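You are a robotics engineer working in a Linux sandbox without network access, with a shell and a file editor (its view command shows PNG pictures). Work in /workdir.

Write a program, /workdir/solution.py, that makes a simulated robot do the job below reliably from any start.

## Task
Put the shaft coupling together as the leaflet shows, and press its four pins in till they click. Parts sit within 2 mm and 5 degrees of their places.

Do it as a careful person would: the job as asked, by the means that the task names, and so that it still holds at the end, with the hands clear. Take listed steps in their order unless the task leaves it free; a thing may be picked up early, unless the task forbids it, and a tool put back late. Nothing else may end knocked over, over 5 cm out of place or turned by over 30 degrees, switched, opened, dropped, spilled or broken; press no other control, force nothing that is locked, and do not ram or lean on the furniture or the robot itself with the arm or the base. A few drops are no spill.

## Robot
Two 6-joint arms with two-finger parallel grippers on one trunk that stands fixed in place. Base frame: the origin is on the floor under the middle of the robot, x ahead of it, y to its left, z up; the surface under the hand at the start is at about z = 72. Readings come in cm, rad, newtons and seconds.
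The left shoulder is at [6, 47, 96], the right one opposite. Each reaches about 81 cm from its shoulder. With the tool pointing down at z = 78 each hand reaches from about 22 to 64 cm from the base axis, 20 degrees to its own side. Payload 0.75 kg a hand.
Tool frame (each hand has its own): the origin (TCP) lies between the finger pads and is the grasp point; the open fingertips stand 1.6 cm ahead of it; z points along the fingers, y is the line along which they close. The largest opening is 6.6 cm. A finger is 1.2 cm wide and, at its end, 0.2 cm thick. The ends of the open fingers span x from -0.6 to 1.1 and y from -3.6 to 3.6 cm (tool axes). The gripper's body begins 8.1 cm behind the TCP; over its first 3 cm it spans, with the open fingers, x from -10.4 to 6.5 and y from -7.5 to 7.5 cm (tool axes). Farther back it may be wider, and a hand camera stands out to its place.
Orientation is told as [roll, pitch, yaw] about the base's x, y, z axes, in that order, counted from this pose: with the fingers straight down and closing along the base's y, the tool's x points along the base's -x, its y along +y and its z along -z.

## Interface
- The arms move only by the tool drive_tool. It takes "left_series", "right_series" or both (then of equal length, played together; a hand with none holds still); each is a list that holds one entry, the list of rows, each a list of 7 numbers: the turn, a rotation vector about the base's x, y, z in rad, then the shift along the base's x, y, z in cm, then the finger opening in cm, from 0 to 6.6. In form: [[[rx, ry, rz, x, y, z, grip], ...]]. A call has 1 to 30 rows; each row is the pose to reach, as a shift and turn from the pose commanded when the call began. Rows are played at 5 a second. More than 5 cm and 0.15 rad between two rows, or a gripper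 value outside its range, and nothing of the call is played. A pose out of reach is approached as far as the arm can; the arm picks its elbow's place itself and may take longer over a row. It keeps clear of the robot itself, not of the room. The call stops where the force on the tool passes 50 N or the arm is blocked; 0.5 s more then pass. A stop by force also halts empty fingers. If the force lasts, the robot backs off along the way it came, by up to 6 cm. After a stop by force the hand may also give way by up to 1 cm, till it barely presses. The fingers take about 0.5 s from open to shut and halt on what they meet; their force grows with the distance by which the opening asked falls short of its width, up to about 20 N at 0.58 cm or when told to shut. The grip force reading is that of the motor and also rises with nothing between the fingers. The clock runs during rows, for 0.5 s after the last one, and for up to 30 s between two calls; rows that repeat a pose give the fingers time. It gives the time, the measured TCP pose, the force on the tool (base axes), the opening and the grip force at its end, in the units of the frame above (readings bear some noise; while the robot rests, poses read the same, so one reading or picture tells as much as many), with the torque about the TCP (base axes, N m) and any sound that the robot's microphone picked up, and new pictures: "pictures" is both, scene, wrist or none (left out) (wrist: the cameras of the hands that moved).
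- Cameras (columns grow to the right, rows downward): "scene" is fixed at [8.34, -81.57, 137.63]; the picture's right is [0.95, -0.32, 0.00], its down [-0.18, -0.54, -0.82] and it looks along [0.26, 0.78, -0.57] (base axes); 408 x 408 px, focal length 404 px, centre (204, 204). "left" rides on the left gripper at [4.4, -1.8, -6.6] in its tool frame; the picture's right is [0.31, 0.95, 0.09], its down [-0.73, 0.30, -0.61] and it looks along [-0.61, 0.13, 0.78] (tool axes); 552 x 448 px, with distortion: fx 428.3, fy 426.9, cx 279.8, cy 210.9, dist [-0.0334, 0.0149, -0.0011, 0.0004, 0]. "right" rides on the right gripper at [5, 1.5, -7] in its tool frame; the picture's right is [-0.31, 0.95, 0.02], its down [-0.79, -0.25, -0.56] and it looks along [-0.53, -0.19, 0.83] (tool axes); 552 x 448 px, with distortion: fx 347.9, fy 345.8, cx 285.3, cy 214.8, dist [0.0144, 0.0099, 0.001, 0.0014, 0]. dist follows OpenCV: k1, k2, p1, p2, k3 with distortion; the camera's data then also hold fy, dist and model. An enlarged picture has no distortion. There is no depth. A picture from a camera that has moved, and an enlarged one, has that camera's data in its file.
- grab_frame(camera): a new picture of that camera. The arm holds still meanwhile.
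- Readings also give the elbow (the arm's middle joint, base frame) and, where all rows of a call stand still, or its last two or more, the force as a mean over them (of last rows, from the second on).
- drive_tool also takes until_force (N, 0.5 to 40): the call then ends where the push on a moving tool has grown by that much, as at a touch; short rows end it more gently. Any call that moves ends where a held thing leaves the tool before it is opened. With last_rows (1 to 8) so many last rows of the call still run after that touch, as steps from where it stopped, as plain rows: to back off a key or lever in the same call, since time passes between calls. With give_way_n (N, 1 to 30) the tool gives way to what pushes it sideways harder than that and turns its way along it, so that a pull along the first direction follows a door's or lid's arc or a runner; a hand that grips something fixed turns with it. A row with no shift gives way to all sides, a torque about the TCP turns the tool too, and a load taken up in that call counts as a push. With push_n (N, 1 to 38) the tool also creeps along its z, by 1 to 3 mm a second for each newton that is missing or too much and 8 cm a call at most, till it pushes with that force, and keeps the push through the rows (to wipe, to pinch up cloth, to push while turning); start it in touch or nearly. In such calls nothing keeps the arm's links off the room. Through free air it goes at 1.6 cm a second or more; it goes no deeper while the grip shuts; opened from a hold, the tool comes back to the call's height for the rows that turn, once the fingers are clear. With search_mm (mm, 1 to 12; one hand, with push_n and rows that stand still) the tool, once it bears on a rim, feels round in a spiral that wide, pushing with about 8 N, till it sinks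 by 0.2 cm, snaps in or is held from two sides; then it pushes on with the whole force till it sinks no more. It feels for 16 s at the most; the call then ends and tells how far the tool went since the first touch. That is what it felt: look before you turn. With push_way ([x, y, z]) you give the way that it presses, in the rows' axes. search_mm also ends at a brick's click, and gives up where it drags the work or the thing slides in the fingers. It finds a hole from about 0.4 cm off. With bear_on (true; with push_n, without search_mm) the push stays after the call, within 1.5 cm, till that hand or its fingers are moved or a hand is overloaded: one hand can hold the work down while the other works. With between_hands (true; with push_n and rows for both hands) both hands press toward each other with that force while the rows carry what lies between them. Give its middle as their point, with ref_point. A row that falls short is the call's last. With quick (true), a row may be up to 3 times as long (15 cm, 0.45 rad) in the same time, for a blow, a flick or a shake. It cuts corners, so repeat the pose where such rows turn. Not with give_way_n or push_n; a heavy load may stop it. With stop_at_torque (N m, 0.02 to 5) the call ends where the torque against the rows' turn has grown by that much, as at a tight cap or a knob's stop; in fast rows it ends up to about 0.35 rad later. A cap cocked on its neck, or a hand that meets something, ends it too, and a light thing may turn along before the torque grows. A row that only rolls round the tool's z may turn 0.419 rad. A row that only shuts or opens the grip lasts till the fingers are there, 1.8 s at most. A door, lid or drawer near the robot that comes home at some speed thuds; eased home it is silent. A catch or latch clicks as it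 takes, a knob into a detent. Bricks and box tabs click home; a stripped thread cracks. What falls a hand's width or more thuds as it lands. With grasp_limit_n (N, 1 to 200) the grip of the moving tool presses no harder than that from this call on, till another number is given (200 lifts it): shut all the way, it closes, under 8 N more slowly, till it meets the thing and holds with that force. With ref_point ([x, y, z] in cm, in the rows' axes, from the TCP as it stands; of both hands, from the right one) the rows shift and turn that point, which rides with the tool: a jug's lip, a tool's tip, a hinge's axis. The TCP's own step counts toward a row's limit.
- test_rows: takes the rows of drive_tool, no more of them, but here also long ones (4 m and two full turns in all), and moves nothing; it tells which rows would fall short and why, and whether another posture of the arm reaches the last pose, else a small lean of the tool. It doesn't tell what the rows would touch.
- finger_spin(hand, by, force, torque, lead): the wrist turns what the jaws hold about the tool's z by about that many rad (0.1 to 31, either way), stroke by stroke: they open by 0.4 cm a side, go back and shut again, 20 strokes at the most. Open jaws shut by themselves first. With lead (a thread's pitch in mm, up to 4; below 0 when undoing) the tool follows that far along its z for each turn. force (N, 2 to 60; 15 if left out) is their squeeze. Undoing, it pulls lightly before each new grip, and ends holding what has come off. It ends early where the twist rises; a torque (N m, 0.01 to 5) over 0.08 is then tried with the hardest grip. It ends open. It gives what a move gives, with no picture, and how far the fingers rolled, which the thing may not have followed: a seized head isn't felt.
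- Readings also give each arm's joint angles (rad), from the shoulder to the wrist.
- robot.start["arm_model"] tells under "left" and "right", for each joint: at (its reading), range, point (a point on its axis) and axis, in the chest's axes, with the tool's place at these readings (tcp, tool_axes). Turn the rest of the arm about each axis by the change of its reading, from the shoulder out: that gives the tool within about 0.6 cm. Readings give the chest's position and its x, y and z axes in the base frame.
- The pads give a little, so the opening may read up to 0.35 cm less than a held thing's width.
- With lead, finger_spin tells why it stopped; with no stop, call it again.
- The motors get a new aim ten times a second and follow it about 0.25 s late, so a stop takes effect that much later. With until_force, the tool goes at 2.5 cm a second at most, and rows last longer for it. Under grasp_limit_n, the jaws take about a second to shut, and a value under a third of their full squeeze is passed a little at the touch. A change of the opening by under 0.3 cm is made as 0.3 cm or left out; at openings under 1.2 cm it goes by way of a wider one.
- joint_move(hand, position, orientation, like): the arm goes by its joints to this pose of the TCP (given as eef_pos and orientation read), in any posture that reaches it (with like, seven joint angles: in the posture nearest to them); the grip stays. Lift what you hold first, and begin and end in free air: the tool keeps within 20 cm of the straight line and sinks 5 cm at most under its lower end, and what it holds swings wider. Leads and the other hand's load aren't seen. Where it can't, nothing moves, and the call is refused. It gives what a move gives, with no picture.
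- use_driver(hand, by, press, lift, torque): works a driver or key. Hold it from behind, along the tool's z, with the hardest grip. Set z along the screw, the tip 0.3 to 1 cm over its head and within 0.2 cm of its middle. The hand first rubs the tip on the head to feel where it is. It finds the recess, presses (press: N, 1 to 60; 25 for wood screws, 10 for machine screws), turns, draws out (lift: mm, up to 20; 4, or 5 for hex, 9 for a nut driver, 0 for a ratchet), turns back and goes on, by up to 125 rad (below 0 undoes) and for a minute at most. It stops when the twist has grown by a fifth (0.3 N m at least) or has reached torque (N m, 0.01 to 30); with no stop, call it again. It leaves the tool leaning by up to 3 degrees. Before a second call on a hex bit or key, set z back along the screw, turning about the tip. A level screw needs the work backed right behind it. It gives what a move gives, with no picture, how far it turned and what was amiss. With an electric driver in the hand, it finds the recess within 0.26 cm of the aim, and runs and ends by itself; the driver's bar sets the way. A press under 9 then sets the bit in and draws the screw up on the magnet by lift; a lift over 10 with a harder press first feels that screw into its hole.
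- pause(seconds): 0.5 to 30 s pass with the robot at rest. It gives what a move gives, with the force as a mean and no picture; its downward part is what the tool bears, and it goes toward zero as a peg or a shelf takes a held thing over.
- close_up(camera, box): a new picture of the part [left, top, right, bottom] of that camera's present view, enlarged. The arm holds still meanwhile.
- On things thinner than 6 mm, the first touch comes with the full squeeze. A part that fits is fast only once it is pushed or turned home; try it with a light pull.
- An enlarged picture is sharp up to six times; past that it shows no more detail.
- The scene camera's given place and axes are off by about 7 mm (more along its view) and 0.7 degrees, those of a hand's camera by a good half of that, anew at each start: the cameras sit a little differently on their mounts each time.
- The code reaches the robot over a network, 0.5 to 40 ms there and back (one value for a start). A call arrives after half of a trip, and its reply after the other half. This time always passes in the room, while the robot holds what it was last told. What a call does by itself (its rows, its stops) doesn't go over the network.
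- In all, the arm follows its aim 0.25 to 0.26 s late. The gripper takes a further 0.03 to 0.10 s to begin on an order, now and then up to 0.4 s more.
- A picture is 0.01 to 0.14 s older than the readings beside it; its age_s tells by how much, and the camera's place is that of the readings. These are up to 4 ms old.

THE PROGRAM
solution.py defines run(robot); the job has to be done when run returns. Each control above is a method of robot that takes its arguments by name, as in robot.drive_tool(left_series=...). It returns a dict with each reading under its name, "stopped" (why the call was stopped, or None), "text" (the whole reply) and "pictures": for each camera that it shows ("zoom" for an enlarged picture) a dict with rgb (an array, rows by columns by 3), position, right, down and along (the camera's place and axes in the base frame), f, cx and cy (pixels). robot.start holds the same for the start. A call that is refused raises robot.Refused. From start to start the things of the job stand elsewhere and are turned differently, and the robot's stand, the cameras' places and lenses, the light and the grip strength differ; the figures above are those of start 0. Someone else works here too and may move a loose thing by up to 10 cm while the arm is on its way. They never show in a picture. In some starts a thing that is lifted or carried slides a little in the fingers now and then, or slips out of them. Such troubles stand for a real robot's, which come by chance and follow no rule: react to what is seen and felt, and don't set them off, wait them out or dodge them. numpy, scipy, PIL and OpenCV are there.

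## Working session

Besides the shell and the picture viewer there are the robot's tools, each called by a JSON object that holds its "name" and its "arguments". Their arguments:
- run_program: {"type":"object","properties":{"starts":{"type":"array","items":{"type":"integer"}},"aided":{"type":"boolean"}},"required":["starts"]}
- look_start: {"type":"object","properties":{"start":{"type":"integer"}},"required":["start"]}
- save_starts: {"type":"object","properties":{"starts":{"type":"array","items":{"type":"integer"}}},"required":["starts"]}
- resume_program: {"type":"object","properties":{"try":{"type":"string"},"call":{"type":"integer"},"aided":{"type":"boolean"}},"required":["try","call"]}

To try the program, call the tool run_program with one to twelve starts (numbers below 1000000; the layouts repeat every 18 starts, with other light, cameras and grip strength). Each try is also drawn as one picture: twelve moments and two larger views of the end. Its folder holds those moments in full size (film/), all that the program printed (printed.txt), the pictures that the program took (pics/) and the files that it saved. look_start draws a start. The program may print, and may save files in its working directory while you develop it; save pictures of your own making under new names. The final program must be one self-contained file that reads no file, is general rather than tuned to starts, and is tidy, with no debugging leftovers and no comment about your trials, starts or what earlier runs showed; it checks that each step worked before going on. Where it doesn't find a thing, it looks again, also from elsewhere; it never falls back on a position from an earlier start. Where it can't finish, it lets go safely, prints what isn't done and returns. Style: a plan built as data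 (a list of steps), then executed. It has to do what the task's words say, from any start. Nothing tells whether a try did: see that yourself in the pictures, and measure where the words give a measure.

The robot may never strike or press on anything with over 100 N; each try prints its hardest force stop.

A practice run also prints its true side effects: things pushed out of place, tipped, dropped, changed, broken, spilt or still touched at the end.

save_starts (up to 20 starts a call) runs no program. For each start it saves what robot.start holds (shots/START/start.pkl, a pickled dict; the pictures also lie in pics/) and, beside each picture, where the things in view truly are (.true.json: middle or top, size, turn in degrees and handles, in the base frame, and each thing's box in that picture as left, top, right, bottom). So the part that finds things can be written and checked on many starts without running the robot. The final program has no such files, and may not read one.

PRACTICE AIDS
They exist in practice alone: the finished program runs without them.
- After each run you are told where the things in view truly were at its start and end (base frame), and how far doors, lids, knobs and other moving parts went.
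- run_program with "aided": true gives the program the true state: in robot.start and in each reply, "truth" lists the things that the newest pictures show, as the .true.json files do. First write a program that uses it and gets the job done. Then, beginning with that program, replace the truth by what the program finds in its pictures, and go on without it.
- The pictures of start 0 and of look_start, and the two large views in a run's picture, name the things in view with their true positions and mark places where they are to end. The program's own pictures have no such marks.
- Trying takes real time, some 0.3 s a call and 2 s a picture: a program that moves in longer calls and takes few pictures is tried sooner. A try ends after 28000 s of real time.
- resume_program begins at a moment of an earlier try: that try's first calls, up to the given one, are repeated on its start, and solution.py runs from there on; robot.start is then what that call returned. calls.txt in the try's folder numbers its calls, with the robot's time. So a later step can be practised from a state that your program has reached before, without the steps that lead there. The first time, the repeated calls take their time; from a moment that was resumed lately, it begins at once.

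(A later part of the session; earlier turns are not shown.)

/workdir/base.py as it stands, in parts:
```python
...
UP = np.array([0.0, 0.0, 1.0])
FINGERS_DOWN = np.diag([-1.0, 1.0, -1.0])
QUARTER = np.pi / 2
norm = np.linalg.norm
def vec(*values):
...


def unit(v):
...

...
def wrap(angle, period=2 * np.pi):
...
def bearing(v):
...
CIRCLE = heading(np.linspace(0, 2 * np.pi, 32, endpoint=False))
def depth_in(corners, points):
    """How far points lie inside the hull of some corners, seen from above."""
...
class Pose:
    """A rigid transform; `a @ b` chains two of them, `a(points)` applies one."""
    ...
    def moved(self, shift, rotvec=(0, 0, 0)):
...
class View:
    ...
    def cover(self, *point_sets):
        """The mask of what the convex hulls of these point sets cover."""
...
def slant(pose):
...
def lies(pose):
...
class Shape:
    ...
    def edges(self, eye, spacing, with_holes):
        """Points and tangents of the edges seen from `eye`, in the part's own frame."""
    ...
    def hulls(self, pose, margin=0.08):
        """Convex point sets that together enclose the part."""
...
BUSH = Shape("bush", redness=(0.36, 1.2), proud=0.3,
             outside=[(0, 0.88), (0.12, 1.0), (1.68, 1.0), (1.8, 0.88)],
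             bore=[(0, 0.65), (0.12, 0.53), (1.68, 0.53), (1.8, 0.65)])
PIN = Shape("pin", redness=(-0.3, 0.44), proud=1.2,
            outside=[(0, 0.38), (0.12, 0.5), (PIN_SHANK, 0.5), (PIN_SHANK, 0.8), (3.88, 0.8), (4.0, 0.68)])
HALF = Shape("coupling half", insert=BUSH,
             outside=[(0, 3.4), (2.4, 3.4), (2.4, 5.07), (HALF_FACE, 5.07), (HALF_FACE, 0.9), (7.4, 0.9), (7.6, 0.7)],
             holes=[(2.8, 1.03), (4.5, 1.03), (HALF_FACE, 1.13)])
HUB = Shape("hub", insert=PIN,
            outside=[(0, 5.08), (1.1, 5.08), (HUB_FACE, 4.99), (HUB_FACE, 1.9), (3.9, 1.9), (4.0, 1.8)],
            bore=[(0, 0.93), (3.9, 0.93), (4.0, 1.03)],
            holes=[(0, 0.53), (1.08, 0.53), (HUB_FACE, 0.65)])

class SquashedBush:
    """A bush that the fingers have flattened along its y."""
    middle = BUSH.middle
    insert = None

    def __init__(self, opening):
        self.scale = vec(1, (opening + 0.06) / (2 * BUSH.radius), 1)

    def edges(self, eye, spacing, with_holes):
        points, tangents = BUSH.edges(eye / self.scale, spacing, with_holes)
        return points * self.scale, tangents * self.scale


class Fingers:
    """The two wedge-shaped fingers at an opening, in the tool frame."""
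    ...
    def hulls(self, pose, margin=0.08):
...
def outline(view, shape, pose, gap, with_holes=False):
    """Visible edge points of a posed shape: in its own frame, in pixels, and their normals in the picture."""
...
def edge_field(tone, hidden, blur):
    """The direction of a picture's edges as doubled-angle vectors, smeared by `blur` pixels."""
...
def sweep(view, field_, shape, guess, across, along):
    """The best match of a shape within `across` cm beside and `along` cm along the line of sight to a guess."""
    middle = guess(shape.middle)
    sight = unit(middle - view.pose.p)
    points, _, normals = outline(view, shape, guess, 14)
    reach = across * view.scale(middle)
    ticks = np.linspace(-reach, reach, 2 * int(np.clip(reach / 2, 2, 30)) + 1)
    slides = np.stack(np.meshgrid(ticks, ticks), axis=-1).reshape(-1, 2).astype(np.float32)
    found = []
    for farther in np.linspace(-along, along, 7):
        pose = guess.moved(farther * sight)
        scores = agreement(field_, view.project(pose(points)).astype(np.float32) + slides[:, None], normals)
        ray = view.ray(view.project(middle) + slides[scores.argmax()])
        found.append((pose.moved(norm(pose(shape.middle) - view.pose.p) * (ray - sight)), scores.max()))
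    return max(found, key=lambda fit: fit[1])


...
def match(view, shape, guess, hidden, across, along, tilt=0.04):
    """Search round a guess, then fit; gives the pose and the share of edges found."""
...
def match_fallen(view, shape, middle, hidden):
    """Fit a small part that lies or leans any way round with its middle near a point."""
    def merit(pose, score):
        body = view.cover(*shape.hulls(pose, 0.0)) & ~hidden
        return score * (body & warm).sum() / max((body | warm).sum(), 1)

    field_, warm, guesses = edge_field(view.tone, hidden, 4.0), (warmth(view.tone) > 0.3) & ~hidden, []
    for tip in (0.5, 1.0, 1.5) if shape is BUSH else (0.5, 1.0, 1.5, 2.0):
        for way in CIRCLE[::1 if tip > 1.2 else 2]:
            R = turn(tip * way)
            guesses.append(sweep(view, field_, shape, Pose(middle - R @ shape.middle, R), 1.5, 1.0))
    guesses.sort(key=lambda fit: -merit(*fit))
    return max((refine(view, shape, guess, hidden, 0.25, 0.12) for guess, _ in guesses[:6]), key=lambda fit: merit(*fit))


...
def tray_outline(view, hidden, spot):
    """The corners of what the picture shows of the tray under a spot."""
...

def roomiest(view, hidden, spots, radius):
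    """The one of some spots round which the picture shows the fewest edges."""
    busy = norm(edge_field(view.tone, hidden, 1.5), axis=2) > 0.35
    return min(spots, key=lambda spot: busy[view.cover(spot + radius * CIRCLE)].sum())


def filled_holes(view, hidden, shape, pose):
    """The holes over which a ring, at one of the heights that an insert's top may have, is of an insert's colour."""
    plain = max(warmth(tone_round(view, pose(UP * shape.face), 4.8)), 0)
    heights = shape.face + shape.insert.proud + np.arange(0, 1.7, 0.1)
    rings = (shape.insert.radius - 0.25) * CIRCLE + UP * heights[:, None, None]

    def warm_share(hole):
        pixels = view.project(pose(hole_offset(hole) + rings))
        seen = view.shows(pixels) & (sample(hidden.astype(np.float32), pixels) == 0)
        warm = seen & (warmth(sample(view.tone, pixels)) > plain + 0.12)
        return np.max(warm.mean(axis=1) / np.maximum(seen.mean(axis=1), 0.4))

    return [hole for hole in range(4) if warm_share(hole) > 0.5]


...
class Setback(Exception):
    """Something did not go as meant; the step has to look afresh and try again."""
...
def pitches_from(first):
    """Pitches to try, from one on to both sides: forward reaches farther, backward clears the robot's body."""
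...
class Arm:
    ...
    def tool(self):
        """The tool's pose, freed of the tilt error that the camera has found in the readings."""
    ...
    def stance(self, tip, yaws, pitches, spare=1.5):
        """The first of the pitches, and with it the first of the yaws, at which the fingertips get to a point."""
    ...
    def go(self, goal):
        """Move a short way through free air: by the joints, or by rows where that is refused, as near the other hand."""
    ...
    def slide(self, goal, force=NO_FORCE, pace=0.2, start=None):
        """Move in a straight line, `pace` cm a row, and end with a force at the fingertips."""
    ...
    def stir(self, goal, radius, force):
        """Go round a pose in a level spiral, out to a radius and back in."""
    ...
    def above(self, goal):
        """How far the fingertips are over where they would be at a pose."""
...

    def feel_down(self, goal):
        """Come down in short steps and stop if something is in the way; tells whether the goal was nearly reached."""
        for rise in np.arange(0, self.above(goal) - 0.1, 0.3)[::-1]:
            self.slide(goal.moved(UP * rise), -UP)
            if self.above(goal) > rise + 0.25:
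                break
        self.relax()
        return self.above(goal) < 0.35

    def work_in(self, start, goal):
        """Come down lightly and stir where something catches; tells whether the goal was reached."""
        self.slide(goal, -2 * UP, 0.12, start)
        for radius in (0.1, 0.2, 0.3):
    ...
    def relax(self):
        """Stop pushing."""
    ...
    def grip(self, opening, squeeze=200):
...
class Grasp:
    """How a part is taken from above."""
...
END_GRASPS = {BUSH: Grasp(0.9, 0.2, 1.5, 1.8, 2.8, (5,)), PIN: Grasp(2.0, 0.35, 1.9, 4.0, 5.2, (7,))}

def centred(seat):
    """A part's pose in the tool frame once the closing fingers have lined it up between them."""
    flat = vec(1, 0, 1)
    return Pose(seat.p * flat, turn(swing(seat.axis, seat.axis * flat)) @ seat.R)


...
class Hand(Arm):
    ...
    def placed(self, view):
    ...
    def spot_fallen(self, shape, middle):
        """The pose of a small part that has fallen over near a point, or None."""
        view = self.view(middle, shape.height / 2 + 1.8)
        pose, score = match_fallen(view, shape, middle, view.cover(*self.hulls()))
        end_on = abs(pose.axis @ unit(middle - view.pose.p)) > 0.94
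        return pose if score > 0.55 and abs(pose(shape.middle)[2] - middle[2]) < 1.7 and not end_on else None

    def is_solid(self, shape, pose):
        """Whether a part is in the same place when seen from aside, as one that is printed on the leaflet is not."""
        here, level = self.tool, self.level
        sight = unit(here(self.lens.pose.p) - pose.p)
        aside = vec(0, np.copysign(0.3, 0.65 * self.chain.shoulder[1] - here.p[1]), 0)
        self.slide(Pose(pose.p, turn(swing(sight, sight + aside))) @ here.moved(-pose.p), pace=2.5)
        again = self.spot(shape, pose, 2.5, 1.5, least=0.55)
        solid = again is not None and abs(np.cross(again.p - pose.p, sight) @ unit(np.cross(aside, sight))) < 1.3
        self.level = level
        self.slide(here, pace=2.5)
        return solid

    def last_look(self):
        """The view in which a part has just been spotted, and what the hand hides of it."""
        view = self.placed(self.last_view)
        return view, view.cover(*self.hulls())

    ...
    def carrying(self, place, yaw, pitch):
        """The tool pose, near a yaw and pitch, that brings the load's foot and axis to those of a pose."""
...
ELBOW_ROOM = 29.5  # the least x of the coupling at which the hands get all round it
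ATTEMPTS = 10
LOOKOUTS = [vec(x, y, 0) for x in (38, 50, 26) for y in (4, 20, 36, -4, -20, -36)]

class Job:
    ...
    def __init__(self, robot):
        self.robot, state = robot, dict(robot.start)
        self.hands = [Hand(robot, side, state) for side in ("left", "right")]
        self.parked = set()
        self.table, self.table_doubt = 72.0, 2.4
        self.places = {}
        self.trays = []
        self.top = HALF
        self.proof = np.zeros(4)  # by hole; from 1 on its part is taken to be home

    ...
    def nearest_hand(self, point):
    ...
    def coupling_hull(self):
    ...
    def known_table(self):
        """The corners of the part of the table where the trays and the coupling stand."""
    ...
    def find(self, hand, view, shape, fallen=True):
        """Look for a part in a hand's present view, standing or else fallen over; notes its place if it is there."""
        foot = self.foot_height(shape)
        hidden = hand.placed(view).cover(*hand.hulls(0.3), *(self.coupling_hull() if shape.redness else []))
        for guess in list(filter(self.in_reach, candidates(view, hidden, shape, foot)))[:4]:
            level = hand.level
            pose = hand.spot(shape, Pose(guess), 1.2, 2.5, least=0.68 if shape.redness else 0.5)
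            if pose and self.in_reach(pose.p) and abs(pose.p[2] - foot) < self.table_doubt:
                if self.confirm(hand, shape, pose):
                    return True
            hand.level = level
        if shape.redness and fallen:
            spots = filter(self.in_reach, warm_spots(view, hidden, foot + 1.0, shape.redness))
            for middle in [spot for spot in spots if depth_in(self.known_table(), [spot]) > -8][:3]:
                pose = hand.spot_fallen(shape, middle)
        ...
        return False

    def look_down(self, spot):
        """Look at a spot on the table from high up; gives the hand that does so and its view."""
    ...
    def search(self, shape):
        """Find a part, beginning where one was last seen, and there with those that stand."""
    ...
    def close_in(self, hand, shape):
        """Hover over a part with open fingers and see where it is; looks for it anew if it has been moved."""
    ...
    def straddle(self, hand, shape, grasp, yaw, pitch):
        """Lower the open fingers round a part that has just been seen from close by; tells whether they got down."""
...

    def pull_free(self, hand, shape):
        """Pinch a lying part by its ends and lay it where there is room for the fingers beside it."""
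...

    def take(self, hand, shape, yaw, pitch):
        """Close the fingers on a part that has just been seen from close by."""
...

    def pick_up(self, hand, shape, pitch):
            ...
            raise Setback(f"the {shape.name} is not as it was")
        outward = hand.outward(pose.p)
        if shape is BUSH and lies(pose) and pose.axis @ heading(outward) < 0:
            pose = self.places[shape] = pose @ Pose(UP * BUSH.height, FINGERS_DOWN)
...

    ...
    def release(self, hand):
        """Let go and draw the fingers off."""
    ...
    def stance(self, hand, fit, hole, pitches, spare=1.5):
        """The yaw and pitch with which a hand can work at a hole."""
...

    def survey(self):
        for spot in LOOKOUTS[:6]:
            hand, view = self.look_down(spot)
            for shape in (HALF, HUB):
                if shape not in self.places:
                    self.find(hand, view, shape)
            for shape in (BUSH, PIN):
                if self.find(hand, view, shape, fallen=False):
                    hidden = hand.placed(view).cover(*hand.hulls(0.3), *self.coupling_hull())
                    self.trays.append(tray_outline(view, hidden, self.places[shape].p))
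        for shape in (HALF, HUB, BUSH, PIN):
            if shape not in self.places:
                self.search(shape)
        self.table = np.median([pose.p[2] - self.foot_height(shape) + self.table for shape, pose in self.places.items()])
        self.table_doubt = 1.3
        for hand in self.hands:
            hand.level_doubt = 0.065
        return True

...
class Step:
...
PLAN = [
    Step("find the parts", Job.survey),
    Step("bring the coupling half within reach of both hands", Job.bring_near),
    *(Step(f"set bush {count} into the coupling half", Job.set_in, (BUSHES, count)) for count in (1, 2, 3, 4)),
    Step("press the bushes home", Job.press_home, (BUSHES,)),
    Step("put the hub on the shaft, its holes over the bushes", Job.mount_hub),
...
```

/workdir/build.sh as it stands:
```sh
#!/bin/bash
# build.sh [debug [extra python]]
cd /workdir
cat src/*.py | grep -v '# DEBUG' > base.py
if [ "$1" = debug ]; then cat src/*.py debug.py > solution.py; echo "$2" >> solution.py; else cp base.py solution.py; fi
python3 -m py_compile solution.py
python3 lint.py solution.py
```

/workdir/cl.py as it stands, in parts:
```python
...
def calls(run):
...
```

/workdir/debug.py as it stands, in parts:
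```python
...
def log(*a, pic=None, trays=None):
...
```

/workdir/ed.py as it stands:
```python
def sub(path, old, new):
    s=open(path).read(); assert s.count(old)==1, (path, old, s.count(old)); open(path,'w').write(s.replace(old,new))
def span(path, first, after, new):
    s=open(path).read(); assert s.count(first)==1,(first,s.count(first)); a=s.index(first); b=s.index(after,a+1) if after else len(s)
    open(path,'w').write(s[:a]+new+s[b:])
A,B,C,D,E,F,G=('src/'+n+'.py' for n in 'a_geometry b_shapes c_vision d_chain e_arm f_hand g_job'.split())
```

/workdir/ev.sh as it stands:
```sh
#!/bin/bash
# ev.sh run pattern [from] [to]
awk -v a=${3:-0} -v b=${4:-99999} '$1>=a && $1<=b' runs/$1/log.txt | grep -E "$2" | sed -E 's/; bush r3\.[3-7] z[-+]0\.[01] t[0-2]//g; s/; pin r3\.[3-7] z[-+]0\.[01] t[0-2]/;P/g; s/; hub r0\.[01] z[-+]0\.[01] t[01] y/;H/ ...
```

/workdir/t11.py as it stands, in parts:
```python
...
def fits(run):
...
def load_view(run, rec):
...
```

```bash
cd /workdir && python3 - <<'E'
from ed import *
span(G,"    def pull_free(self","    def take(self",'''    def straddle_along(self, hand, shape, grasp, way):
        """Lower the open fingers round a part so that they close along a direction."""
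        middle = self.places[shape](shape.middle)
        yaw = hand.outward(middle) + wrap(bearing(way) + QUARTER - hand.outward(middle), np.pi)
        self.straddle(hand, shape, grasp, *hand.stance(middle, [yaw], pitches_from(0)))

    def pull_free(self, hand, shape):
        """Pinch a lying part by its ends and lay it where there is room for the fingers beside it."""
        pose = self.close_in(hand, shape)
        if lies(pose):
            way, grasp = hand.roomy_way(shape, pose), END_GRASPS[shape]
            self.straddle_along(hand, shape, grasp, pose.axis)
            hand.grip(0, *grasp.squeezes)
            log("pinched", hand.width, way)  # DEBUG
            hand.slide(hand.tool.moved(way + 0.15 * UP), pace=0.4)
            hand.grip(grasp.opening)
            hand.slide(hand.tool.moved(UP * 3), pace=0.5)

    def lay_down(self, hand):
        """Tip over a pin that has landed on its head."""
        way = hand.roomy_way(PIN, self.places[PIN])
        self.straddle_along(hand, PIN, FOOT_GRASP, way)
        hand.slide(hand.tool.moved(1.5 * way), pace=0.3)

''')
sub(G,"""        outward = hand.outward(pose.p)
        if shape is BUSH""","""        if shape is PIN and slant(pose) > 2.6:
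            self.lay_down(hand)
            raise Setback("the pin stood on its head")
        outward = hand.outward(pose.p)
        if shape is BUSH""")
sub(F,"\n\n\ndef centred(","\nFOOT_GRASP = Grasp(0.7, 0.0, 0.7, 1.0, 3.2, ())\n\n\ndef centred(")
sub(F,"    def last_look(self):",'''    def roomy_way(self, shape, pose):
        """A short level step from a part in view to where the picture shows the fewest edges."""
        view = self.view()
        hidden = view.cover(*self.hulls(0.3), *shape.hulls(pose, 0.2))
        busy = norm(edge_field(view.tone, hidden, 1.5), axis=2) > 0.35
        return min(2.5 * CIRCLE, key=lambda way: busy[view.cover(pose(shape.middle) + way + 2.8 * CIRCLE)].sum())

    def last_look(self):''')
span(C,"def roomiest(","def filled_holes(","")
sub(F,"""        end_on = abs(pose.axis @ unit(middle - view.pose.p)) > 0.94
        return pose if score > 0.55 and abs(pose(shape.middle)[2] - middle[2]) < 1.7 and not end_on else None""",
"""        return pose if score > 0.55 and abs(pose(shape.middle)[2] - middle[2]) < 1.7 else None""")
sub(F,"""        aside = vec(0, np.copysign""","""        if slant(pose) > 0.2 and pose.axis @ sight > 0.94:  # a printed disc looks like a part that points at the camera
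            return False
        aside = vec(0, np.copysign""")
sub(C,"""    for tip in (0.5, 1.0, 1.5) if shape is BUSH else (0.5, 1.0, 1.5, 2.0):
        for way in CIRCLE[::1 if tip > 1.2 else 2]:
""","""    tips = [(0.5, 2), (1.0, 2), (1.5, 1)] + ([(2.0, 1), (np.pi, len(CIRCLE))] if shape is PIN else [])
    for tip, stride in tips:
        for way in CIRCLE[::stride]:
""")
E
./build.sh debug "$(cat x7.py)"
```

```text
(no output)
```

{"name": "resume_program", "arguments": {"try": "049_start129", "call": 1405, "aided": true}}

```text
start 129: the program ran to its end; ended at 2006 s after 631 calls; force stops 0; side effects: none; picture: runs/054_start129/film.png
truly, at the start (base frame, cm): coupling half middle [31.8, -9.3, 75.9], turned 25.0 degrees; coupling hub middle [41.2, 9.4, 74.4], turned -23.0 degrees; rubber bush middle [33.7, 21.9, 73.3], turned 150.0 degrees; rubber bush middle [31.0, 18.0, 73.3], turned 114.0 degrees; rubber bush middle [30.0, 12.4, 73.3], turned 82.0 degrees; rubber bush middle [28.2, 4.9, 73.3], turned -136.0 degrees; coupling pin middle [31.0, -24.6, 74.4], turned -150.0 degrees; coupling pin middle [28.5, -36.3, 74.4], turned -71.0 degrees; coupling pin middle [38.5, -25.8, 74.4], turned -93.0 degrees; coupling pin middle [38.5, -32.8, 74.4], turned -30.0 degrees; coupling bush tray middle [36.2, 12.5, 72.7], turned -102.0 degrees; flapped carton near flap middle [59.2, -4.5, 83.9], turned to 165.4 degrees (shut 0.0, open 186.0); coupling pin tray middle [33.7, -30.0, 73.0], turned -93.0 degrees; steel sleeve middle [62.3, 28.4, 79.0], turned 103.0 degrees; steel sleeve middle [64.6, 26.9, 79.6], turned 50.0 degrees; shaft coupling leaflet middle [57.9, -36.9, 85.3], turned -93.0 degrees
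truly, at the end (base frame, cm): coupling half middle [29.8, -4.0, 75.9], turned 22.0 degrees; coupling hub middle [29.8, -4.0, 78.9], turned -68.0 degrees; rubber bush middle [26.5, -2.6, 76.0], turned -144.0 degrees; coupling pin middle [28.5, -7.3, 78.3], turned -121.0 degrees; coupling pin middle [33.0, -5.4, 78.4], turned -99.0 degrees; coupling pin middle [20.8, -10.9, 72.8], turned 126.0 degrees; coupling pin middle [31.2, -0.7, 78.4], turned 8.0 degrees; coupling pin tray middle [33.7, -30.1, 73.0], turned -93.0 degrees; shaft coupling leaflet middle [57.9, -36.9, 85.3], turned -93.0 degrees; coupling bush tray middle [36.2, 12.5, 72.7], turned -102.0 degrees
truly, parts that move: flapped carton near flap turns from 0 (shut) to 186 (open) degrees: 165.4 at the start, 165.4 to 165.4 on the way, 165.4 at the end; flapped carton right flap turns from 0 (shut) to 178 (open) degrees: 156.8 at the start, 156.8 to 156.8 on the way, 156.8 at the end
set pin 4 into the hub: the right hand cannot reach [ 22. -11.  73.]
set pin 4 into the hub: the right hand cannot reach [ 23. -11.  72.]
set pin 4 into the hub: the right hand cannot reach [ 22. -11.  73.]
set pin 4 into the hub: the right hand cannot reach [ 22. -11.  73.]
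set pin 4 into the hub: the right hand cannot reach [ 22. -11.  73.]
Not done: set pin 4 into the hub; press the pins in till they click
T half[29.8, -4.0, 75.9]/22/0; hub r0.0 z-0.1 t0 y0; bush r3.5 z-0.1 t0; bush r3.6 z-0.1 t0; bush r3.5 z-0.1 t0; bush r3.6 z-0.1 t0; pin r3.5 z+0.9 t3; pin r3.5 z+1.0 t1; pin r3.6 z+1.0 t5
calls 630 real 501 cpu 42
```

```bash
cd /workdir && python3 - <<'E'
from cl import calls
for run,a,b in (("049_start129",380,540),("054_start129",0,200)):
  last=None
  for n,name,k,r in calls(run):
    t=sorted((x["centre"],x["tilt"]) for x in (r.get("truth") or []) if x["name"]=="coupling pin" and not 78<x["centre"][2]<79)
    if a<n<b and t and t!=last and (name=='grab_frame' or (run[2]=='9' and n>504)): print(n,name[:5],t,r.get('right_gripper_width'),r.get('right_eef_pos')); last=t
E
./ev.sh 054_start129 "=====|SETBACK|fallen|stance|filled" 0 260 | cut -c1-110
```

```text
404 grab_ [([24.4, -25.4, 73.2], 84)] None None
505 drive [([33.0, 10.1, 93.8], 3)] 0.88 [32.15, 9.26, 93.55]
507 drive [([34.6, 2.1, 94.6], 4)] 0.88 [33.71, 1.38, 94.39]
508 drive [([35.2, -4.9, 100.4], 83)] 0.88 [35.63, -5.58, 101.19]
509 drive [([34.4, -4.3, 99.7], 84)] 0.88 [34.84, -4.98, 100.47]
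511 drive [([24.1, -25.4, 84.9], 80)] 0.88 [24.53, -26.25, 85.76]
512 joint [([24.4, -25.6, 75.4], 80)] 0.88 [24.64, -26.31, 76.38]
513 drive [([24.3, -25.6, 75.2], 80)] 0.88 [24.62, -26.38, 76.16]
514 drive [([24.3, -25.6, 75.1], 80)] 0.88 [24.62, -26.37, 76.03]
515 drive [([24.3, -25.7, 75.1], 80)] 0.88 [24.6, -26.41, 76.1]
516 drive [([24.1, -26.1, 77.1], 81)] 0.88 [24.39, -26.87, 78.09]
517 drive [([26.8, -26.2, 74.4], 180)] 1.98 [24.51, -26.89, 78.26]
1 grab_ [([20.8, -10.9, 72.8], 84)] None None
2 ===== adopt
46 ===== set pin 4 into the hub
50 filled [0 1 3] T 29.8,-4.0/22/0;H0; pin r3.5 z+0.9 t5; pin r3.5 z+1.0 t1; pin r3.5 z+1.0 t2
105 fallen pin 0.75 [19.2 -13.33 71.01] off [0.69 1. -2.17] axis [0.8 0.59 0.11]
125 fallen pin 0.77 [19.22 -13.38 71.81] off [-0.21 -0.24 -1.39] axis [0.81 0.58 0.1]
128 ===== set pin 4 into the hub
134 filled [0 1 3] T 29.8,-4.0/22/0;H0; pin r3.5 z+0.9 t5; pin r3.5 z+1.0 t1; pin r3.5 z+1.0 t2
163 fallen pin 0.76 [19.22 -13.76 71.97] off [0.06 0.12 -1.36] axis [0.8 0.6 0.05]
189 stance [36.16 -31.55 -22.92 83.78]
239 SETBACK the right hand cannot reach [22. -11. 73.] T 29.8,-4.0/22/0;H0; pin r3.5 z+0.9 t4; pin r3.5 z+1.0 
239 ===== set pin 4 into the hub
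245 filled [0 1 3] T 29.8,-4.0/22/0;H0; pin r3.5 z+0.9 t4; pin r3.5 z+1.0 t1; pin r3.6 z+1.0 t3
```

```bash
cd /workdir && sed '/^PLAN\[/,$d' x7.py > x8.py && cat >> x8.py <<'E'
def invert(job):
    job.search(PIN); hand = job.nearest_hand(job.places[PIN].p)
    job.pull_free(hand, PIN)
    pose = job.close_in(hand, PIN)
    yaw = hand.outward(pose.p) + wrap(bearing(pose.axis) - hand.outward(pose.p))
    job.take(hand, PIN, yaw, 0.8)
    hand.slide(hand.tool.moved(UP * 4), pace=1)
    goal = hand.carrying(Pose(vec(33.5, -31.5, job.places[PIN].p[2] - 0.45 + 4.0), FINGERS_DOWN), yaw, -0.85)
    hand.slide(goal.moved(UP * 2.5), pace=1); hand.go(goal.moved(UP * 1.5)); hand.feel_down(goal.moved(-UP)); job.release(hand)
    return True
PLAN[:] = [Step("adopt", adopt), Step("invert", invert)] + PLAN[11:]
ATTEMPTS = 6
E
./build.sh debug "$(cat x8.py)"
```

```text
(no output)
```

{"name": "resume_program", "arguments": {"try": "051_start142", "call": 640, "aided": true}}

```text
start 142: the program ran to its end; ended at 1115 s after 416 calls; force stops 0; side effects: none; picture: runs/055_start142/film.png
truly, at the start (base frame, cm): coupling half middle [38.0, -3.9, 76.1], turned -147.0 degrees; coupling hub middle [42.5, 22.5, 74.6], turned 55.0 degrees; rubber bush middle [28.7, 31.5, 73.5], turned 39.0 degrees; rubber bush middle [31.0, 26.2, 73.5], turned 36.0 degrees; rubber bush middle [29.6, 18.4, 73.5], turned 157.0 degrees; rubber bush middle [29.5, 13.3, 73.5], turned 157.0 degrees; coupling pin middle [27.3, -27.8, 74.6], turned 11.0 degrees; coupling pin middle [29.7, -32.4, 74.6], turned 103.0 degrees; coupling pin middle [36.2, -28.1, 74.6], turned 142.0 degrees; coupling pin middle [37.0, -36.7, 74.6], turned -88.0 degrees; flapped carton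 near flap middle [58.4, 3.5, 82.6], turned to 178.3 degrees (shut 0.0, open 186.0); coupling bush tray middle [35.5, 22.6, 72.9], turned -94.0 degrees; coupling pin tray middle [33.9, -30.6, 73.2], turned -88.0 degrees; steel sleeve middle [65.4, 22.6, 78.8], turned 94.0 degrees; steel sleeve middle [65.2, 25.8, 78.9], turned 40.0 degrees; steel sleeve middle [61.8, 29.2, 77.3], turned -87.0 degrees
truly, at the end (base frame, cm): coupling half middle [35.2, -1.3, 76.1], turned -147.0 degrees; coupling hub middle [35.2, -1.3, 79.1], turned 33.0 degrees; coupling pin middle [31.8, -0.5, 77.5], turned -28.0 degrees; coupling pin middle [34.5, -4.7, 77.5], turned -68.0 degrees; coupling pin middle [38.7, -2.0, 77.5], turned 118.0 degrees; coupling pin middle [36.0, 2.1, 77.5], turned -46.0 degrees; coupling pin tray middle [33.9, -30.6, 73.2], turned -88.0 degrees; coupling bush tray middle [35.5, 22.6, 72.9], turned -94.0 degrees; steel sleeve middle [61.0, 35.7, 79.2], turned 94.0 degrees; steel sleeve middle [63.0, 33.9, 79.8], turned 40.0 degrees; shaft coupling leaflet middle [63.6, -29.8, 85.5], turned -84.0 degrees; steel sleeve middle [57.0, 68.9, 94.8], turned 69.0 degrees; steel sleeve middle [61.3, 65.4, 93.4], turned -31.0 degrees; steel sleeve middle [66.3, 29.0, 81.3], turned -125.0 degrees; steel sleeve middle [65.8, 29.9, 79.1], turned 12.0 degrees; steel sleeve middle [62.9, 26.6, 76.1], turned 4.0 degrees
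truly, parts that move: flapped carton near flap turns from 0 (shut) to 186 (open) degrees: 178.3 at the start, 178.3 to 178.3 on the way, 178.3 at the end; flapped carton left flap turns from 0 (shut) to 130 (open) degrees: 115.7 at the start, 115.7 to 115.7 on the way, 115.7 at the end
set pin 4 into the hub: the pin stood on its head
The coupling is put together.
clicks 4 time 1114.8
T half[35.2, -1.3, 76.1]/-147/0; hub r0.0 z-0.1 t0 y0; pin r3.5 z-0.1 t0; pin r3.5 z-0.1 t0; pin r3.6 z-0.1 t0; pin r3.5 z-0.1 t0
calls 412 real 567 cpu 21
```

```bash
cd /workdir && cat x3.py; ./build.sh debug "$(cat x3.py)"
```

```text
ATTEMPTS = 3
_J = Job.__init__
def _init(self, robot):
    _J(self, robot)
    for h in self.hands: h.go(h.tool)
Job.__init__ = _init
PLAN[1:] = PLAN[3:6] + PLAN[-1:]
```

{"name": "resume_program", "arguments": {"try": "034_start105", "call": 237, "aided": true}}

```text
start 105: the program ran to its end; ended at 630 s after 429 calls; force stops 0; side effects: none; picture: runs/056_start105/film.png
truly, at the start (base frame, cm): coupling half middle [48.2, -1.7, 76.5], turned 177.0 degrees; coupling hub middle [44.9, -24.3, 75.1], turned 155.0 degrees; rubber bush middle [32.1, -18.7, 74.0], turned -179.0 degrees; rubber bush middle [30.8, -23.3, 74.0], turned 31.0 degrees; rubber bush middle [30.9, -26.9, 74.0], turned 122.0 degrees; rubber bush middle [32.1, -35.0, 74.0], turned -44.0 degrees; coupling pin middle [37.5, 28.5, 75.1], turned -155.0 degrees; coupling pin middle [35.9, 18.2, 75.1], turned 23.0 degrees; coupling pin middle [45.4, 28.4, 75.1], turned -53.0 degrees; coupling pin middle [43.7, 16.5, 75.1], turned -68.0 degrees; coupling pin tray middle [40.7, 22.4, 73.7], turned -94.0 degrees; coupling bush tray middle [38.2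, -24.8, 73.4], turned -81.0 degrees; flapped carton near flap middle [66.3, 5.6, 82.7], turned to 181.3 degrees (shut 0.0, open 186.0); shaft coupling leaflet middle [64.8, -27.6, 86.0], turned -92.0 degrees; steel sleeve middle [67.0, 32.6, 79.7], turned 105.0 degrees
truly, at the end (base frame, cm): coupling half middle [34.5, 1.3, 76.5], turned -177.0 degrees; coupling hub middle [44.9, -24.3, 75.1], turned 155.0 degrees; rubber bush middle [36.8, 3.9, 77.2], turned -166.0 degrees; rubber bush middle [27.7, -23.5, 74.1], turned 48.0 degrees; rubber bush middle [32.4, -27.6, 74.1], turned 50.0 degrees; rubber bush middle [30.4, -36.9, 74.1], turned -173.0 degrees; coupling pin middle [37.5, 28.5, 75.1], turned -155.0 degrees; coupling pin middle [35.9, 18.2, 75.1], turned 23.0 degrees; coupling pin middle [45.4, 28.4, 75.1], turned -53.0 degrees; coupling pin middle [43.7, 16.5, 75.1], turned -68.0 degrees; coupling bush tray middle [38.2, -24.8, 73.4], turned -81.0 degrees; coupling pin tray middle [40.7, 22.4, 73.7], turned -94.0 degrees; shaft coupling leaflet middle [64.8, -27.6, 86.0], turned -92.0 degrees
truly, parts that move: flapped carton near flap turns from 0 (shut) to 186 (open) degrees: 181.3 at the start, 181.3 to 181.3 on the way, 181.3 at the end; flapped carton right flap turns from 0 (shut) to 178 (open) degrees: 170.8 at the start, 170.8 to 170.8 on the way, 170.8 at the end
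find the parts: no bush is to be found
find the parts: no bush is to be found
find the parts: no bush is to be found
Not done: find the parts; set bush 2 into the coupling half; set bush 3 into the coupling half; set bush 4 into the coupling half
T half[34.5, 1.3, 76.5]/-177/0; bush r3.5 z+0.5 t0
calls 429 real 321 cpu 19
```

```bash
cd /workdir && python3 - <<'E'
from ed import *
span(G,"    def survey(self):","        self.table = np.median(",'''    def survey(self):
        """Find the coupling half, the hub and the trays of the small parts, and from them the table's height."""
        for fallen in (False, True):
            missing = [shape for shape in PARTS if shape not in self.places]
            for spot in LOOKOUTS[:6] if missing else []:
                hand, view = self.look_down(spot)
                for shape in missing:
                    if shape.insert and shape not in self.places:
                        self.find(hand, view, shape)
                    elif shape.redness and self.find(hand, view, shape, fallen):
                        hidden = hand.placed(view).cover(*hand.hulls(0.3), *self.coupling_hull())
                        self.trays.append(tray_outline(view, hidden, self.places[shape].p))
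        for shape in PARTS:
            if shape not in self.places:
                self.search(shape)
        self.work_area = self.known_table()
''')
sub(G,"        self.trays = []\n","        self.trays, self.work_area = [], 100 * CIRCLE\n")
sub(G,"depth_in(self.known_table(), [spot]) > -8]","depth_in(self.work_area, [spot]) > -STRAY]")
sub(G,"ATTEMPTS = 10\n","STRAY = 8.0  # how far from the trays and the coupling a fallen part is looked for\nATTEMPTS = 10\n")
sub(B,"\n\n\nclass SquashedBush:","\nPARTS = HALF, HUB, BUSH, PIN\n\n\nclass SquashedBush:")
E
./build.sh debug "$(cat x3.py)"
```

```text
(no output)
```

{"name": "resume_program", "arguments": {"try": "034_start105", "call": 237, "aided": true}}

```text
start 105: the program ran to its end; ended at 532 s after 302 calls; force stops 0; side effects: none; picture: runs/057_start105/film.png
truly, at the start (base frame, cm): coupling half middle [48.2, -1.7, 76.5], turned 177.0 degrees; coupling hub middle [44.9, -24.3, 75.1], turned 155.0 degrees; rubber bush middle [32.1, -18.7, 74.0], turned -179.0 degrees; rubber bush middle [30.8, -23.3, 74.0], turned 31.0 degrees; rubber bush middle [30.9, -26.9, 74.0], turned 122.0 degrees; rubber bush middle [32.1, -35.0, 74.0], turned -44.0 degrees; coupling pin middle [37.5, 28.5, 75.1], turned -155.0 degrees; coupling pin middle [35.9, 18.2, 75.1], turned 23.0 degrees; coupling pin middle [45.4, 28.4, 75.1], turned -53.0 degrees; coupling pin middle [43.7, 16.5, 75.1], turned -68.0 degrees; coupling pin tray middle [40.7, 22.4, 73.7], turned -94.0 degrees; coupling bush tray middle [38.2, -24.8, 73.4], turned -81.0 degrees; flapped carton near flap middle [66.3, 5.6, 82.7], turned to 181.3 degrees (shut 0.0, open 186.0); shaft coupling leaflet middle [64.8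, -27.6, 86.0], turned -92.0 degrees; steel sleeve middle [67.0, 32.6, 79.7], turned 105.0 degrees
truly, at the end (base frame, cm): coupling half middle [34.5, 1.3, 76.5], turned -177.0 degrees; coupling hub middle [47.3, -21.1, 75.1], turned 150.0 degrees; rubber bush middle [36.8, 3.9, 77.2], turned -166.0 degrees; rubber bush middle [29.6, -19.4, 74.1], turned 45.0 degrees; rubber bush middle [34.1, -23.8, 74.1], turned -134.0 degrees; rubber bush middle [31.7, -32.5, 74.1], turned -176.0 degrees; coupling pin middle [37.5, 28.5, 75.1], turned -155.0 degrees; coupling pin middle [35.9, 18.2, 75.1], turned 23.0 degrees; coupling pin middle [45.4, 28.4, 75.1], turned -53.0 degrees; coupling pin middle [43.7, 16.5, 75.1], turned -68.0 degrees; coupling pin tray middle [40.7, 22.4, 73.7], turned -94.0 degrees; coupling bush tray middle [40.6, -21.0, 73.4], turned -86.0 degrees; shaft coupling leaflet middle [64.8, -27.6, 86.0], turned -92.0 degrees
truly, parts that move: flapped carton near flap turns from 0 (shut) to 186 (open) degrees: 181.3 at the start, 181.3 to 181.3 on the way, 181.3 at the end
set bush 2 into the coupling half: the bush is not where it was
set bush 2 into the coupling half: the bush lay too close to something
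set bush 2 into the coupling half: the bush lay too close to something
Not done: set bush 2 into the coupling half; set bush 3 into the coupling half; set bush 4 into the coupling half
T half[34.5, 1.3, 76.5]/-177/0; bush r3.5 z+0.5 t0
calls 302 real 292 cpu 38
```

```bash
cd /workdir && ./ev.sh 057_start105 "=====|SETBACK|felt|pinched|stance|settle" 100 | cut -c1-100; python3 - <<'E'
from cl import calls
last=None
for n,name,k,r in calls("057_start105"):
    t=sorted((x["centre"],x["tilt"]) for x in (r.get("truth") or []) if x["name"]=="rubber bush" and x["centre"][2]<76)
    if n>100 and len(t)==3 and t!=last: print(n,name[:5],t); last=t
E
```

```text
127 stance [97.32 79.73 -2.86 92.96]
134 SETBACK the bush is not where it was T 34.5,1.3/-177/0; bush r3.5 z+0.5 t0
134 ===== set bush 2 into the half
175 stance [94.76 71.19 2.86 88.23]
190 felt down 0.53 [-2.90 0.50 5.30]
213 felt down 0.00 [0.80 1.00 -1.10]
214 pinched 2.02 [0.96 2.31 0.]
217 SETBACK the bush lay too close to something T 34.5,1.3/-177/0; bush r3.5 z+0.5 t0
217 ===== set bush 2 into the half
258 stance [93.84 67.01 2.86 87.99]
272 felt down 0.60 [0.10 1.10 2.10]
295 felt down -0.00 [-1.00 -1.10 -0.20]
296 pinched 2.02 [0.96 2.31 0.]
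299 SETBACK the bush lay too close to something T 34.5,1.3/-177/0; bush r3.5 z+0.5 t0
299 ===== take the hands away
101 drive [([27.7, -23.5, 74.1], 90), ([30.4, -36.9, 74.1], 90), ([32.4, -27.6, 74.1], 90)]
132 joint [([27.7, -23.5, 74.1], 90), ([30.6, -36.9, 74.1], 90), ([32.4, -27.6, 74.1], 90)]
214 drive [([27.7, -23.3, 74.1], 90), ([30.5, -36.8, 74.1], 90), ([32.4, -27.5, 74.1], 90)]
215 drive [([28.7, -21.4, 74.1], 90), ([31.2, -34.8, 74.1], 90), ([33.3, -25.7, 74.1], 90)]
296 drive [([28.7, -21.3, 74.1], 90), ([31.1, -34.6, 74.1], 90), ([33.3, -25.6, 74.1], 90)]
297 drive [([29.6, -19.4, 74.2], 90), ([31.8, -32.6, 74.2], 90), ([34.1, -23.8, 74.2], 90)]
298 drive [([29.6, -19.4, 74.1], 90), ([31.7, -32.5, 74.1], 90), ([34.1, -23.8, 74.1], 90)]
```

```bash
cd /workdir && ./ev.sh 057_start105 "spot bush|fallen" 118 216 | cut -c1-110;  python3 cl.py 057_start105 182 190 | cut -c1-110; python3 ov.py 057_start105 3 0.8 $(./ev.sh 057_start105 "spot bush" 124 210 | awk '$1<135 || $1>170 {print $1}' | tail -6)
```

```text
120 spot bush 0.19 [29.25 -37.94 77.2] off [-0.86 -0.19 3.49] lean [-0.66 2.45]
121 spot bush 0.15 [33.28 -28.05 69.84] off [0.76 1.25 -3.88] lean [-6.25 7.17]
122 fallen bush 0.73 [30.31 -38.63 74.32] off [0.06 0.2 -0.42] axis [-0.07 1. -0.03]
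126 spot bush 0.60 [33.47 -38.28 73.07] off [3.16 0.35 -1.25] lean [92.2 11.84]
133 spot bush 0.18 [32.62 -37.91 72.84] off [-0.85 0.36 -0.24] lean [84.45 7.48]
134 spot bush 0.17 [32.45 -37.23 72.41] off [-1.02 1.05 -0.66] lean [87.39 5.]
149 spot bush 0.18 [29.75 -37.68 77.06] off [-0.51 -0.2 3.35] lean [-1.96 1.01]
150 spot bush 0.10 [28.04 -23.8 70.75] off [0.33 0.28 -2.96] lean [0.6 -0.44]
154 spot bush 0.20 [30. -37.31 76.57] off [-0.26 -0.06 2.86] lean [0.3 2.09]
155 spot bush 0.11 [32.28 -28.26 72.48] off [-0.17 0.02 -1.24] lean [-5.7 3.54]
156 spot bush 0.10 [27.97 -24.7 74.94] off [-0.07 -0.78 1.23] lean [-1.51 5.33]
160 spot bush 0.18 [29.55 -37.96 76.8] off [-0.68 0.01 3.09] lean [2.01 5.8]
161 spot bush 0.15 [32.92 -28.83 71.14] off [0.59 0.18 -2.58] lean [-2.58 9.08]
168 spot bush 0.18 [29.92 -37.64 75.29] off [-0.32 -0.1 1.57] lean [-1.81 0.67]
169 spot bush 0.11 [27.7 -25.14 74.86] off [0.1 -1.03 1.15] lean [1.64 -0.31]
170 fallen bush 0.77 [30.25 -36.61 74.24] off [0.06 -0.15 -0.46] axis [0.07 -1. 0.01]
174 spot bush 0.72 [30.57 -36.26 74.09] off [0.32 0.34 -0.15] lean [-91.45 -7.62]
181 spot bush 0.64 [30.61 -37.84 73.97] off [-0.11 0.22 -0.07] lean [87.33 7.43]
197 spot bush 0.76 [30.73 -38.07 74.04] off [0.12 -0.24 0.07] lean [87.64 7.28]
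204 spot bush 0.69 [30.74 -38.05 74.03] off [0.01 0.03 -0.] lean [87.77 7.53]
182 drive_tool right [30.59, -37.54, 77.48] [0.017, 0.021, 1.649] [0.4, 1.0, 1.1] 2.81 
183 joint_move right [30.4, -37.33, 77.02] [0.014, 0.021, 1.649] [0.2, -0.7, 1.6] 2.81 
184 joint_move right [30.55, -37.3, 76.71] [0.011, 0.021, 1.654] [-2.7, -1.1, 1.7] 2.81 
185 drive_tool right [30.49, -37.33, 76.35] [0.014, 0.023, 1.656] [-2.4, -0.9, 1.6] 2.81 
186 drive_tool right [30.53, -37.32, 75.98] [0.014, 0.021, 1.656] [-3.1, -1.1, 2.2] 2.81 
187 drive_tool right [30.69, -37.24, 75.82] [0.007, 0.019, 1.655] [-0.2, -0.4, 1.9] 2.81 
188 drive_tool right [30.67, -37.27, 75.72] [0.007, 0.019, 1.655] [-0.6, -2.3, 11.2] 2.81 
189 drive_tool right [30.72, -37.27, 75.7] [0.007, 0.018, 1.655] [-6.7, -4.2, 23.4] 2.74 
190 drive_tool right [30.69, -37.25, 75.72] [0.009, 0.018, 1.655] [-2.9, 0.5, 5.3] 2.77 
```

View /workdir/v/ov.png

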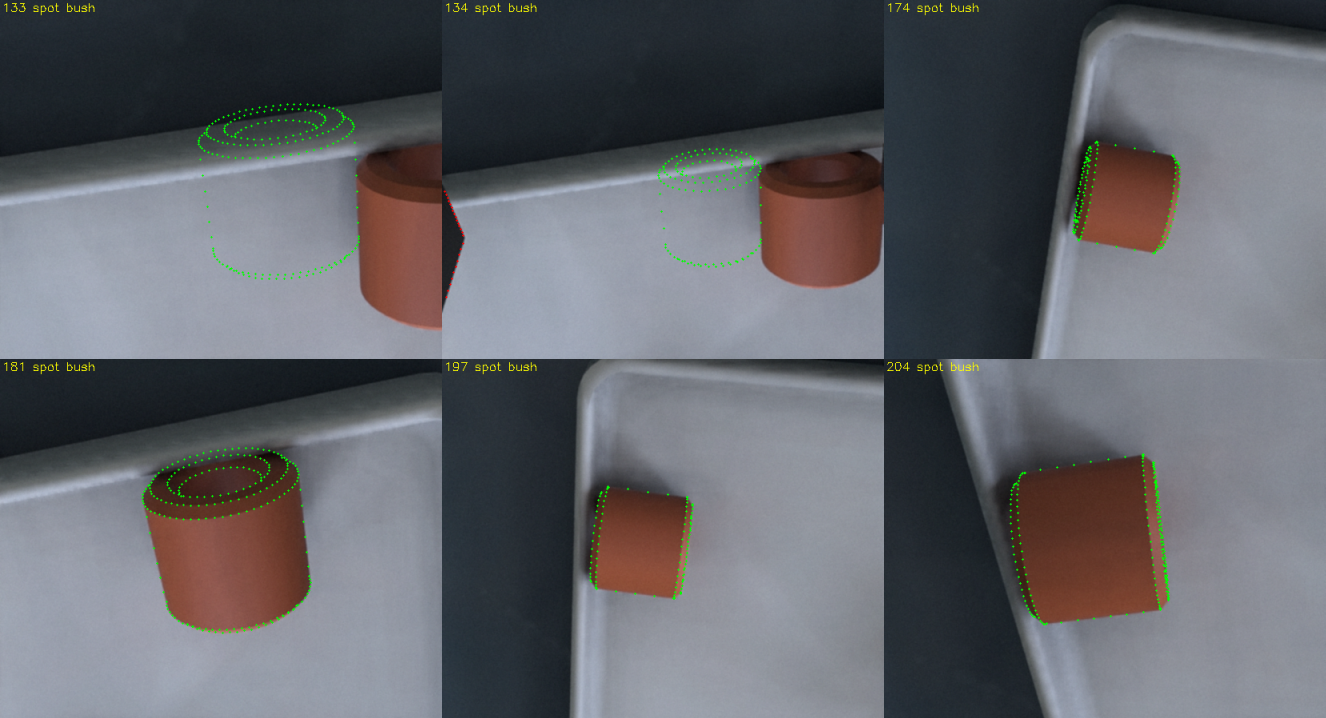

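```bash
cd /workdir && cp base.py base_old.py && python3 - <<'E'
from ed import *
span(E,"    def feel_down(","        self.relax()\n        log(\"felt",'''    def feel_down(self, goal):
        """Come down in short steps and stir where something is in the way; tells whether the goal was nearly reached."""
        radii = [0.3, 0.6]
        while self.above(goal) > 0.15:
            before = self.above(goal)
            lower = goal.moved(UP * max(before - 0.3, 0))
            self.slide(lower, -UP)
            if before - self.above(goal) < 0.1:
                if not radii:
                    break
                self.stir(lower, radii.pop(0), -UP)
''')
sub(G,"""            hand.slide(hand.tool.moved(way + 0.15 * UP), pace=0.4)
""","""            if hand.width < grasp.width + 0.12:  # wider, and the tray's rim is caught with it
                hand.slide(hand.tool.moved(way + 0.15 * UP), pace=0.4)
""")
sub(C,"""    points, _, normals = outline(view, shape, guess, 14)
""","""    points, pixels, normals = outline(view, shape, guess, 14)
    if shape in (BUSH, PIN) and lies(guess):  # rings seen edge-on crowd into a line, which any straight edge would match
        apart = np.unique(pixels // 16, axis=0, return_index=True)[1]
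        points, normals = points[apart], normals[apart]
""")
E
./build.sh debug "$(cat x3.py | sed 's/ATTEMPTS = 3/ATTEMPTS = 5/')"; cat > t22.py <<'E'
from t11 import *
def log(*a,**k): pass
SH={s.name:s for s in (HALF,HUB,BUSH,PIN)}
for run in sys.argv[1:]:
    L={int(l.split()[0]):l for l in open(f'runs/{run}/log.txt') if ' spot ' in l or ' fallen ' in l}
    out=[]
    for rec in fits(run):
        if rec[1] not in('spot','fallen') or rec[8][2,2]>0.5 or rec[7][0]>48: continue
        l=L[rec[0]]; sh=SH[rec[2]]
        off=vec(*map(float,l.split('off [')[1].split(']')[0].split()))
        v=load_view(run,rec); hid=v.cover(*Fingers(rec[11]).hulls(Pose(rec[9],rec[10])))
        old=Pose(rec[7],rec[8])
        p,s=match(v,sh,Pose(rec[7]-off,rec[8]),hid,2.2,1.5) if rec[1]=='spot' else match_fallen(v,sh,old(sh.middle)-off,hid)
        out.append(f"{rec[0]}{rec[1][0]} {l.split()[3]}>{s:.2f} d{norm(p(UP*sh.height/2)-old(UP*sh.height/2)):.1f}")
    print(run,'; '.join(out))
E
export OMP_NUM_THREADS=1; python3 t22.py 057_start105 055_start142 052_start142
```

```text
057_start105 69f 0.73>0.73 d0.0; 71s 0.62>0.62 d0.0; 79f 0.72>0.72 d0.0; 86f 0.69>0.70 d0.0; 122f 0.73>0.73 d0.0; 126s 0.60>0.74 d3.0; 133s 0.18>0.20 d1.3; 134s 0.17>0.21 d0.4; 170f 0.77>0.77 d0.0; 174s 0.72>0.72 d0.0; 181s 0.64>0.64 d0.0; 197s 0.76>0.59 d1.1; 204s 0.69>0.69 d0.0; 253f 0.74>0.74 d0.0; 257s 0.63>0.64 d0.0; 264s 0.58>0.57 d0.0; 279s 0.70>0.70 d0.0; 286s 0.73>0.73 d0.0
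055_start142 79f 0.65>0.65 d0.1; 83s 0.73>0.73 d0.0; 88s 0.60>0.60 d0.0; 109s 0.67>0.67 d0.0; 115s 0.63>0.63 d0.0; 184f 0.70>0.69 d0.0; 188s 0.67>0.67 d0.0; 196s 0.68>0.68 d0.0; 242f 0.70>0.71 d0.0; 246s 0.76>0.76 d0.0; 253s 0.59>0.59 d0.0
052_start142 83f 0.65>0.65 d0.0; 119f 0.64>0.64 d0.0; 123s 0.73>0.74 d0.0; 130s 0.60>0.60 d0.0; 144s 0.69>0.69 d0.0; 149s 0.59>0.59 d0.0; 209f 0.61>0.62 d0.0; 213s 0.72>0.72 d0.0; 220s 0.59>0.59 d0.0
```

{"name": "resume_program", "arguments": {"try": "034_start105", "call": 237, "aided": true}}

```text
start 105: the program ran to its end; ended at 769 s after 514 calls; force stops 0; side effects: none; picture: runs/058_start105/film.png
truly, at the start (base frame, cm): coupling half middle [48.2, -1.7, 76.5], turned 177.0 degrees; coupling hub middle [44.9, -24.3, 75.1], turned 155.0 degrees; rubber bush middle [32.1, -18.7, 74.0], turned -179.0 degrees; rubber bush middle [30.8, -23.3, 74.0], turned 31.0 degrees; rubber bush middle [30.9, -26.9, 74.0], turned 122.0 degrees; rubber bush middle [32.1, -35.0, 74.0], turned -44.0 degrees; coupling pin middle [37.5, 28.5, 75.1], turned -155.0 degrees; coupling pin middle [35.9, 18.2, 75.1], turned 23.0 degrees; coupling pin middle [45.4, 28.4, 75.1], turned -53.0 degrees; coupling pin middle [43.7, 16.5, 75.1], turned -68.0 degrees; coupling pin tray middle [40.7, 22.4, 73.7], turned -94.0 degrees; coupling bush tray middle [38.2, -24.8, 73.4], turned -81.0 degrees; flapped carton near flap middle [66.3, 5.6, 82.7], turned to 181.3 degrees (shut 0.0, open 186.0); shaft coupling leaflet middle [64.8, -27.6, 86.0], turned -92.0 degrees; steel sleeve middle [67.0, 32.6, 79.7], turned 105.0 degrees
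truly, at the end (base frame, cm): coupling half middle [34.5, 1.3, 76.5], turned -177.0 degrees; coupling hub middle [45.4, -23.7, 75.1], turned 154.0 degrees; rubber bush middle [36.8, 3.9, 77.2], turned -166.0 degrees; rubber bush middle [27.9, -22.7, 74.1], turned 49.0 degrees; rubber bush middle [32.6, -26.9, 74.1], turned -130.0 degrees; rubber bush middle [31.1, -36.0, 74.1], turned -172.0 degrees; coupling pin middle [37.5, 28.5, 75.1], turned -155.0 degrees; coupling pin middle [35.9, 18.2, 75.1], turned 23.0 degrees; coupling pin middle [45.4, 28.4, 75.1], turned -53.0 degrees; coupling pin middle [43.7, 16.5, 75.1], turned -68.0 degrees; coupling bush tray middle [38.7, -24.0, 73.4], turned -82.0 degrees; coupling pin tray middle [40.7, 22.4, 73.7], turned -94.0 degrees; shaft coupling leaflet middle [64.8, -27.6, 86.0], turned -92.0 degrees
truly, parts that move: flapped carton near flap turns from 0 (shut) to 186 (open) degrees: 181.3 at the start, 181.3 to 181.3 on the way, 181.3 at the end
set bush 2 into the coupling half: the bush lay too close to something
set bush 2 into the coupling half: the bush lay too close to something
set bush 2 into the coupling half: the bush lay too close to something
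set bush 2 into the coupling half: the bush lay too close to something
set bush 2 into the coupling half: the bush lay too close to something
Not done: set bush 2 into the coupling half; set bush 3 into the coupling half; set bush 4 into the coupling half
T half[34.5, 1.3, 76.5]/-177/0; bush r3.5 z+0.5 t0
calls 514 real 643 cpu 42
```

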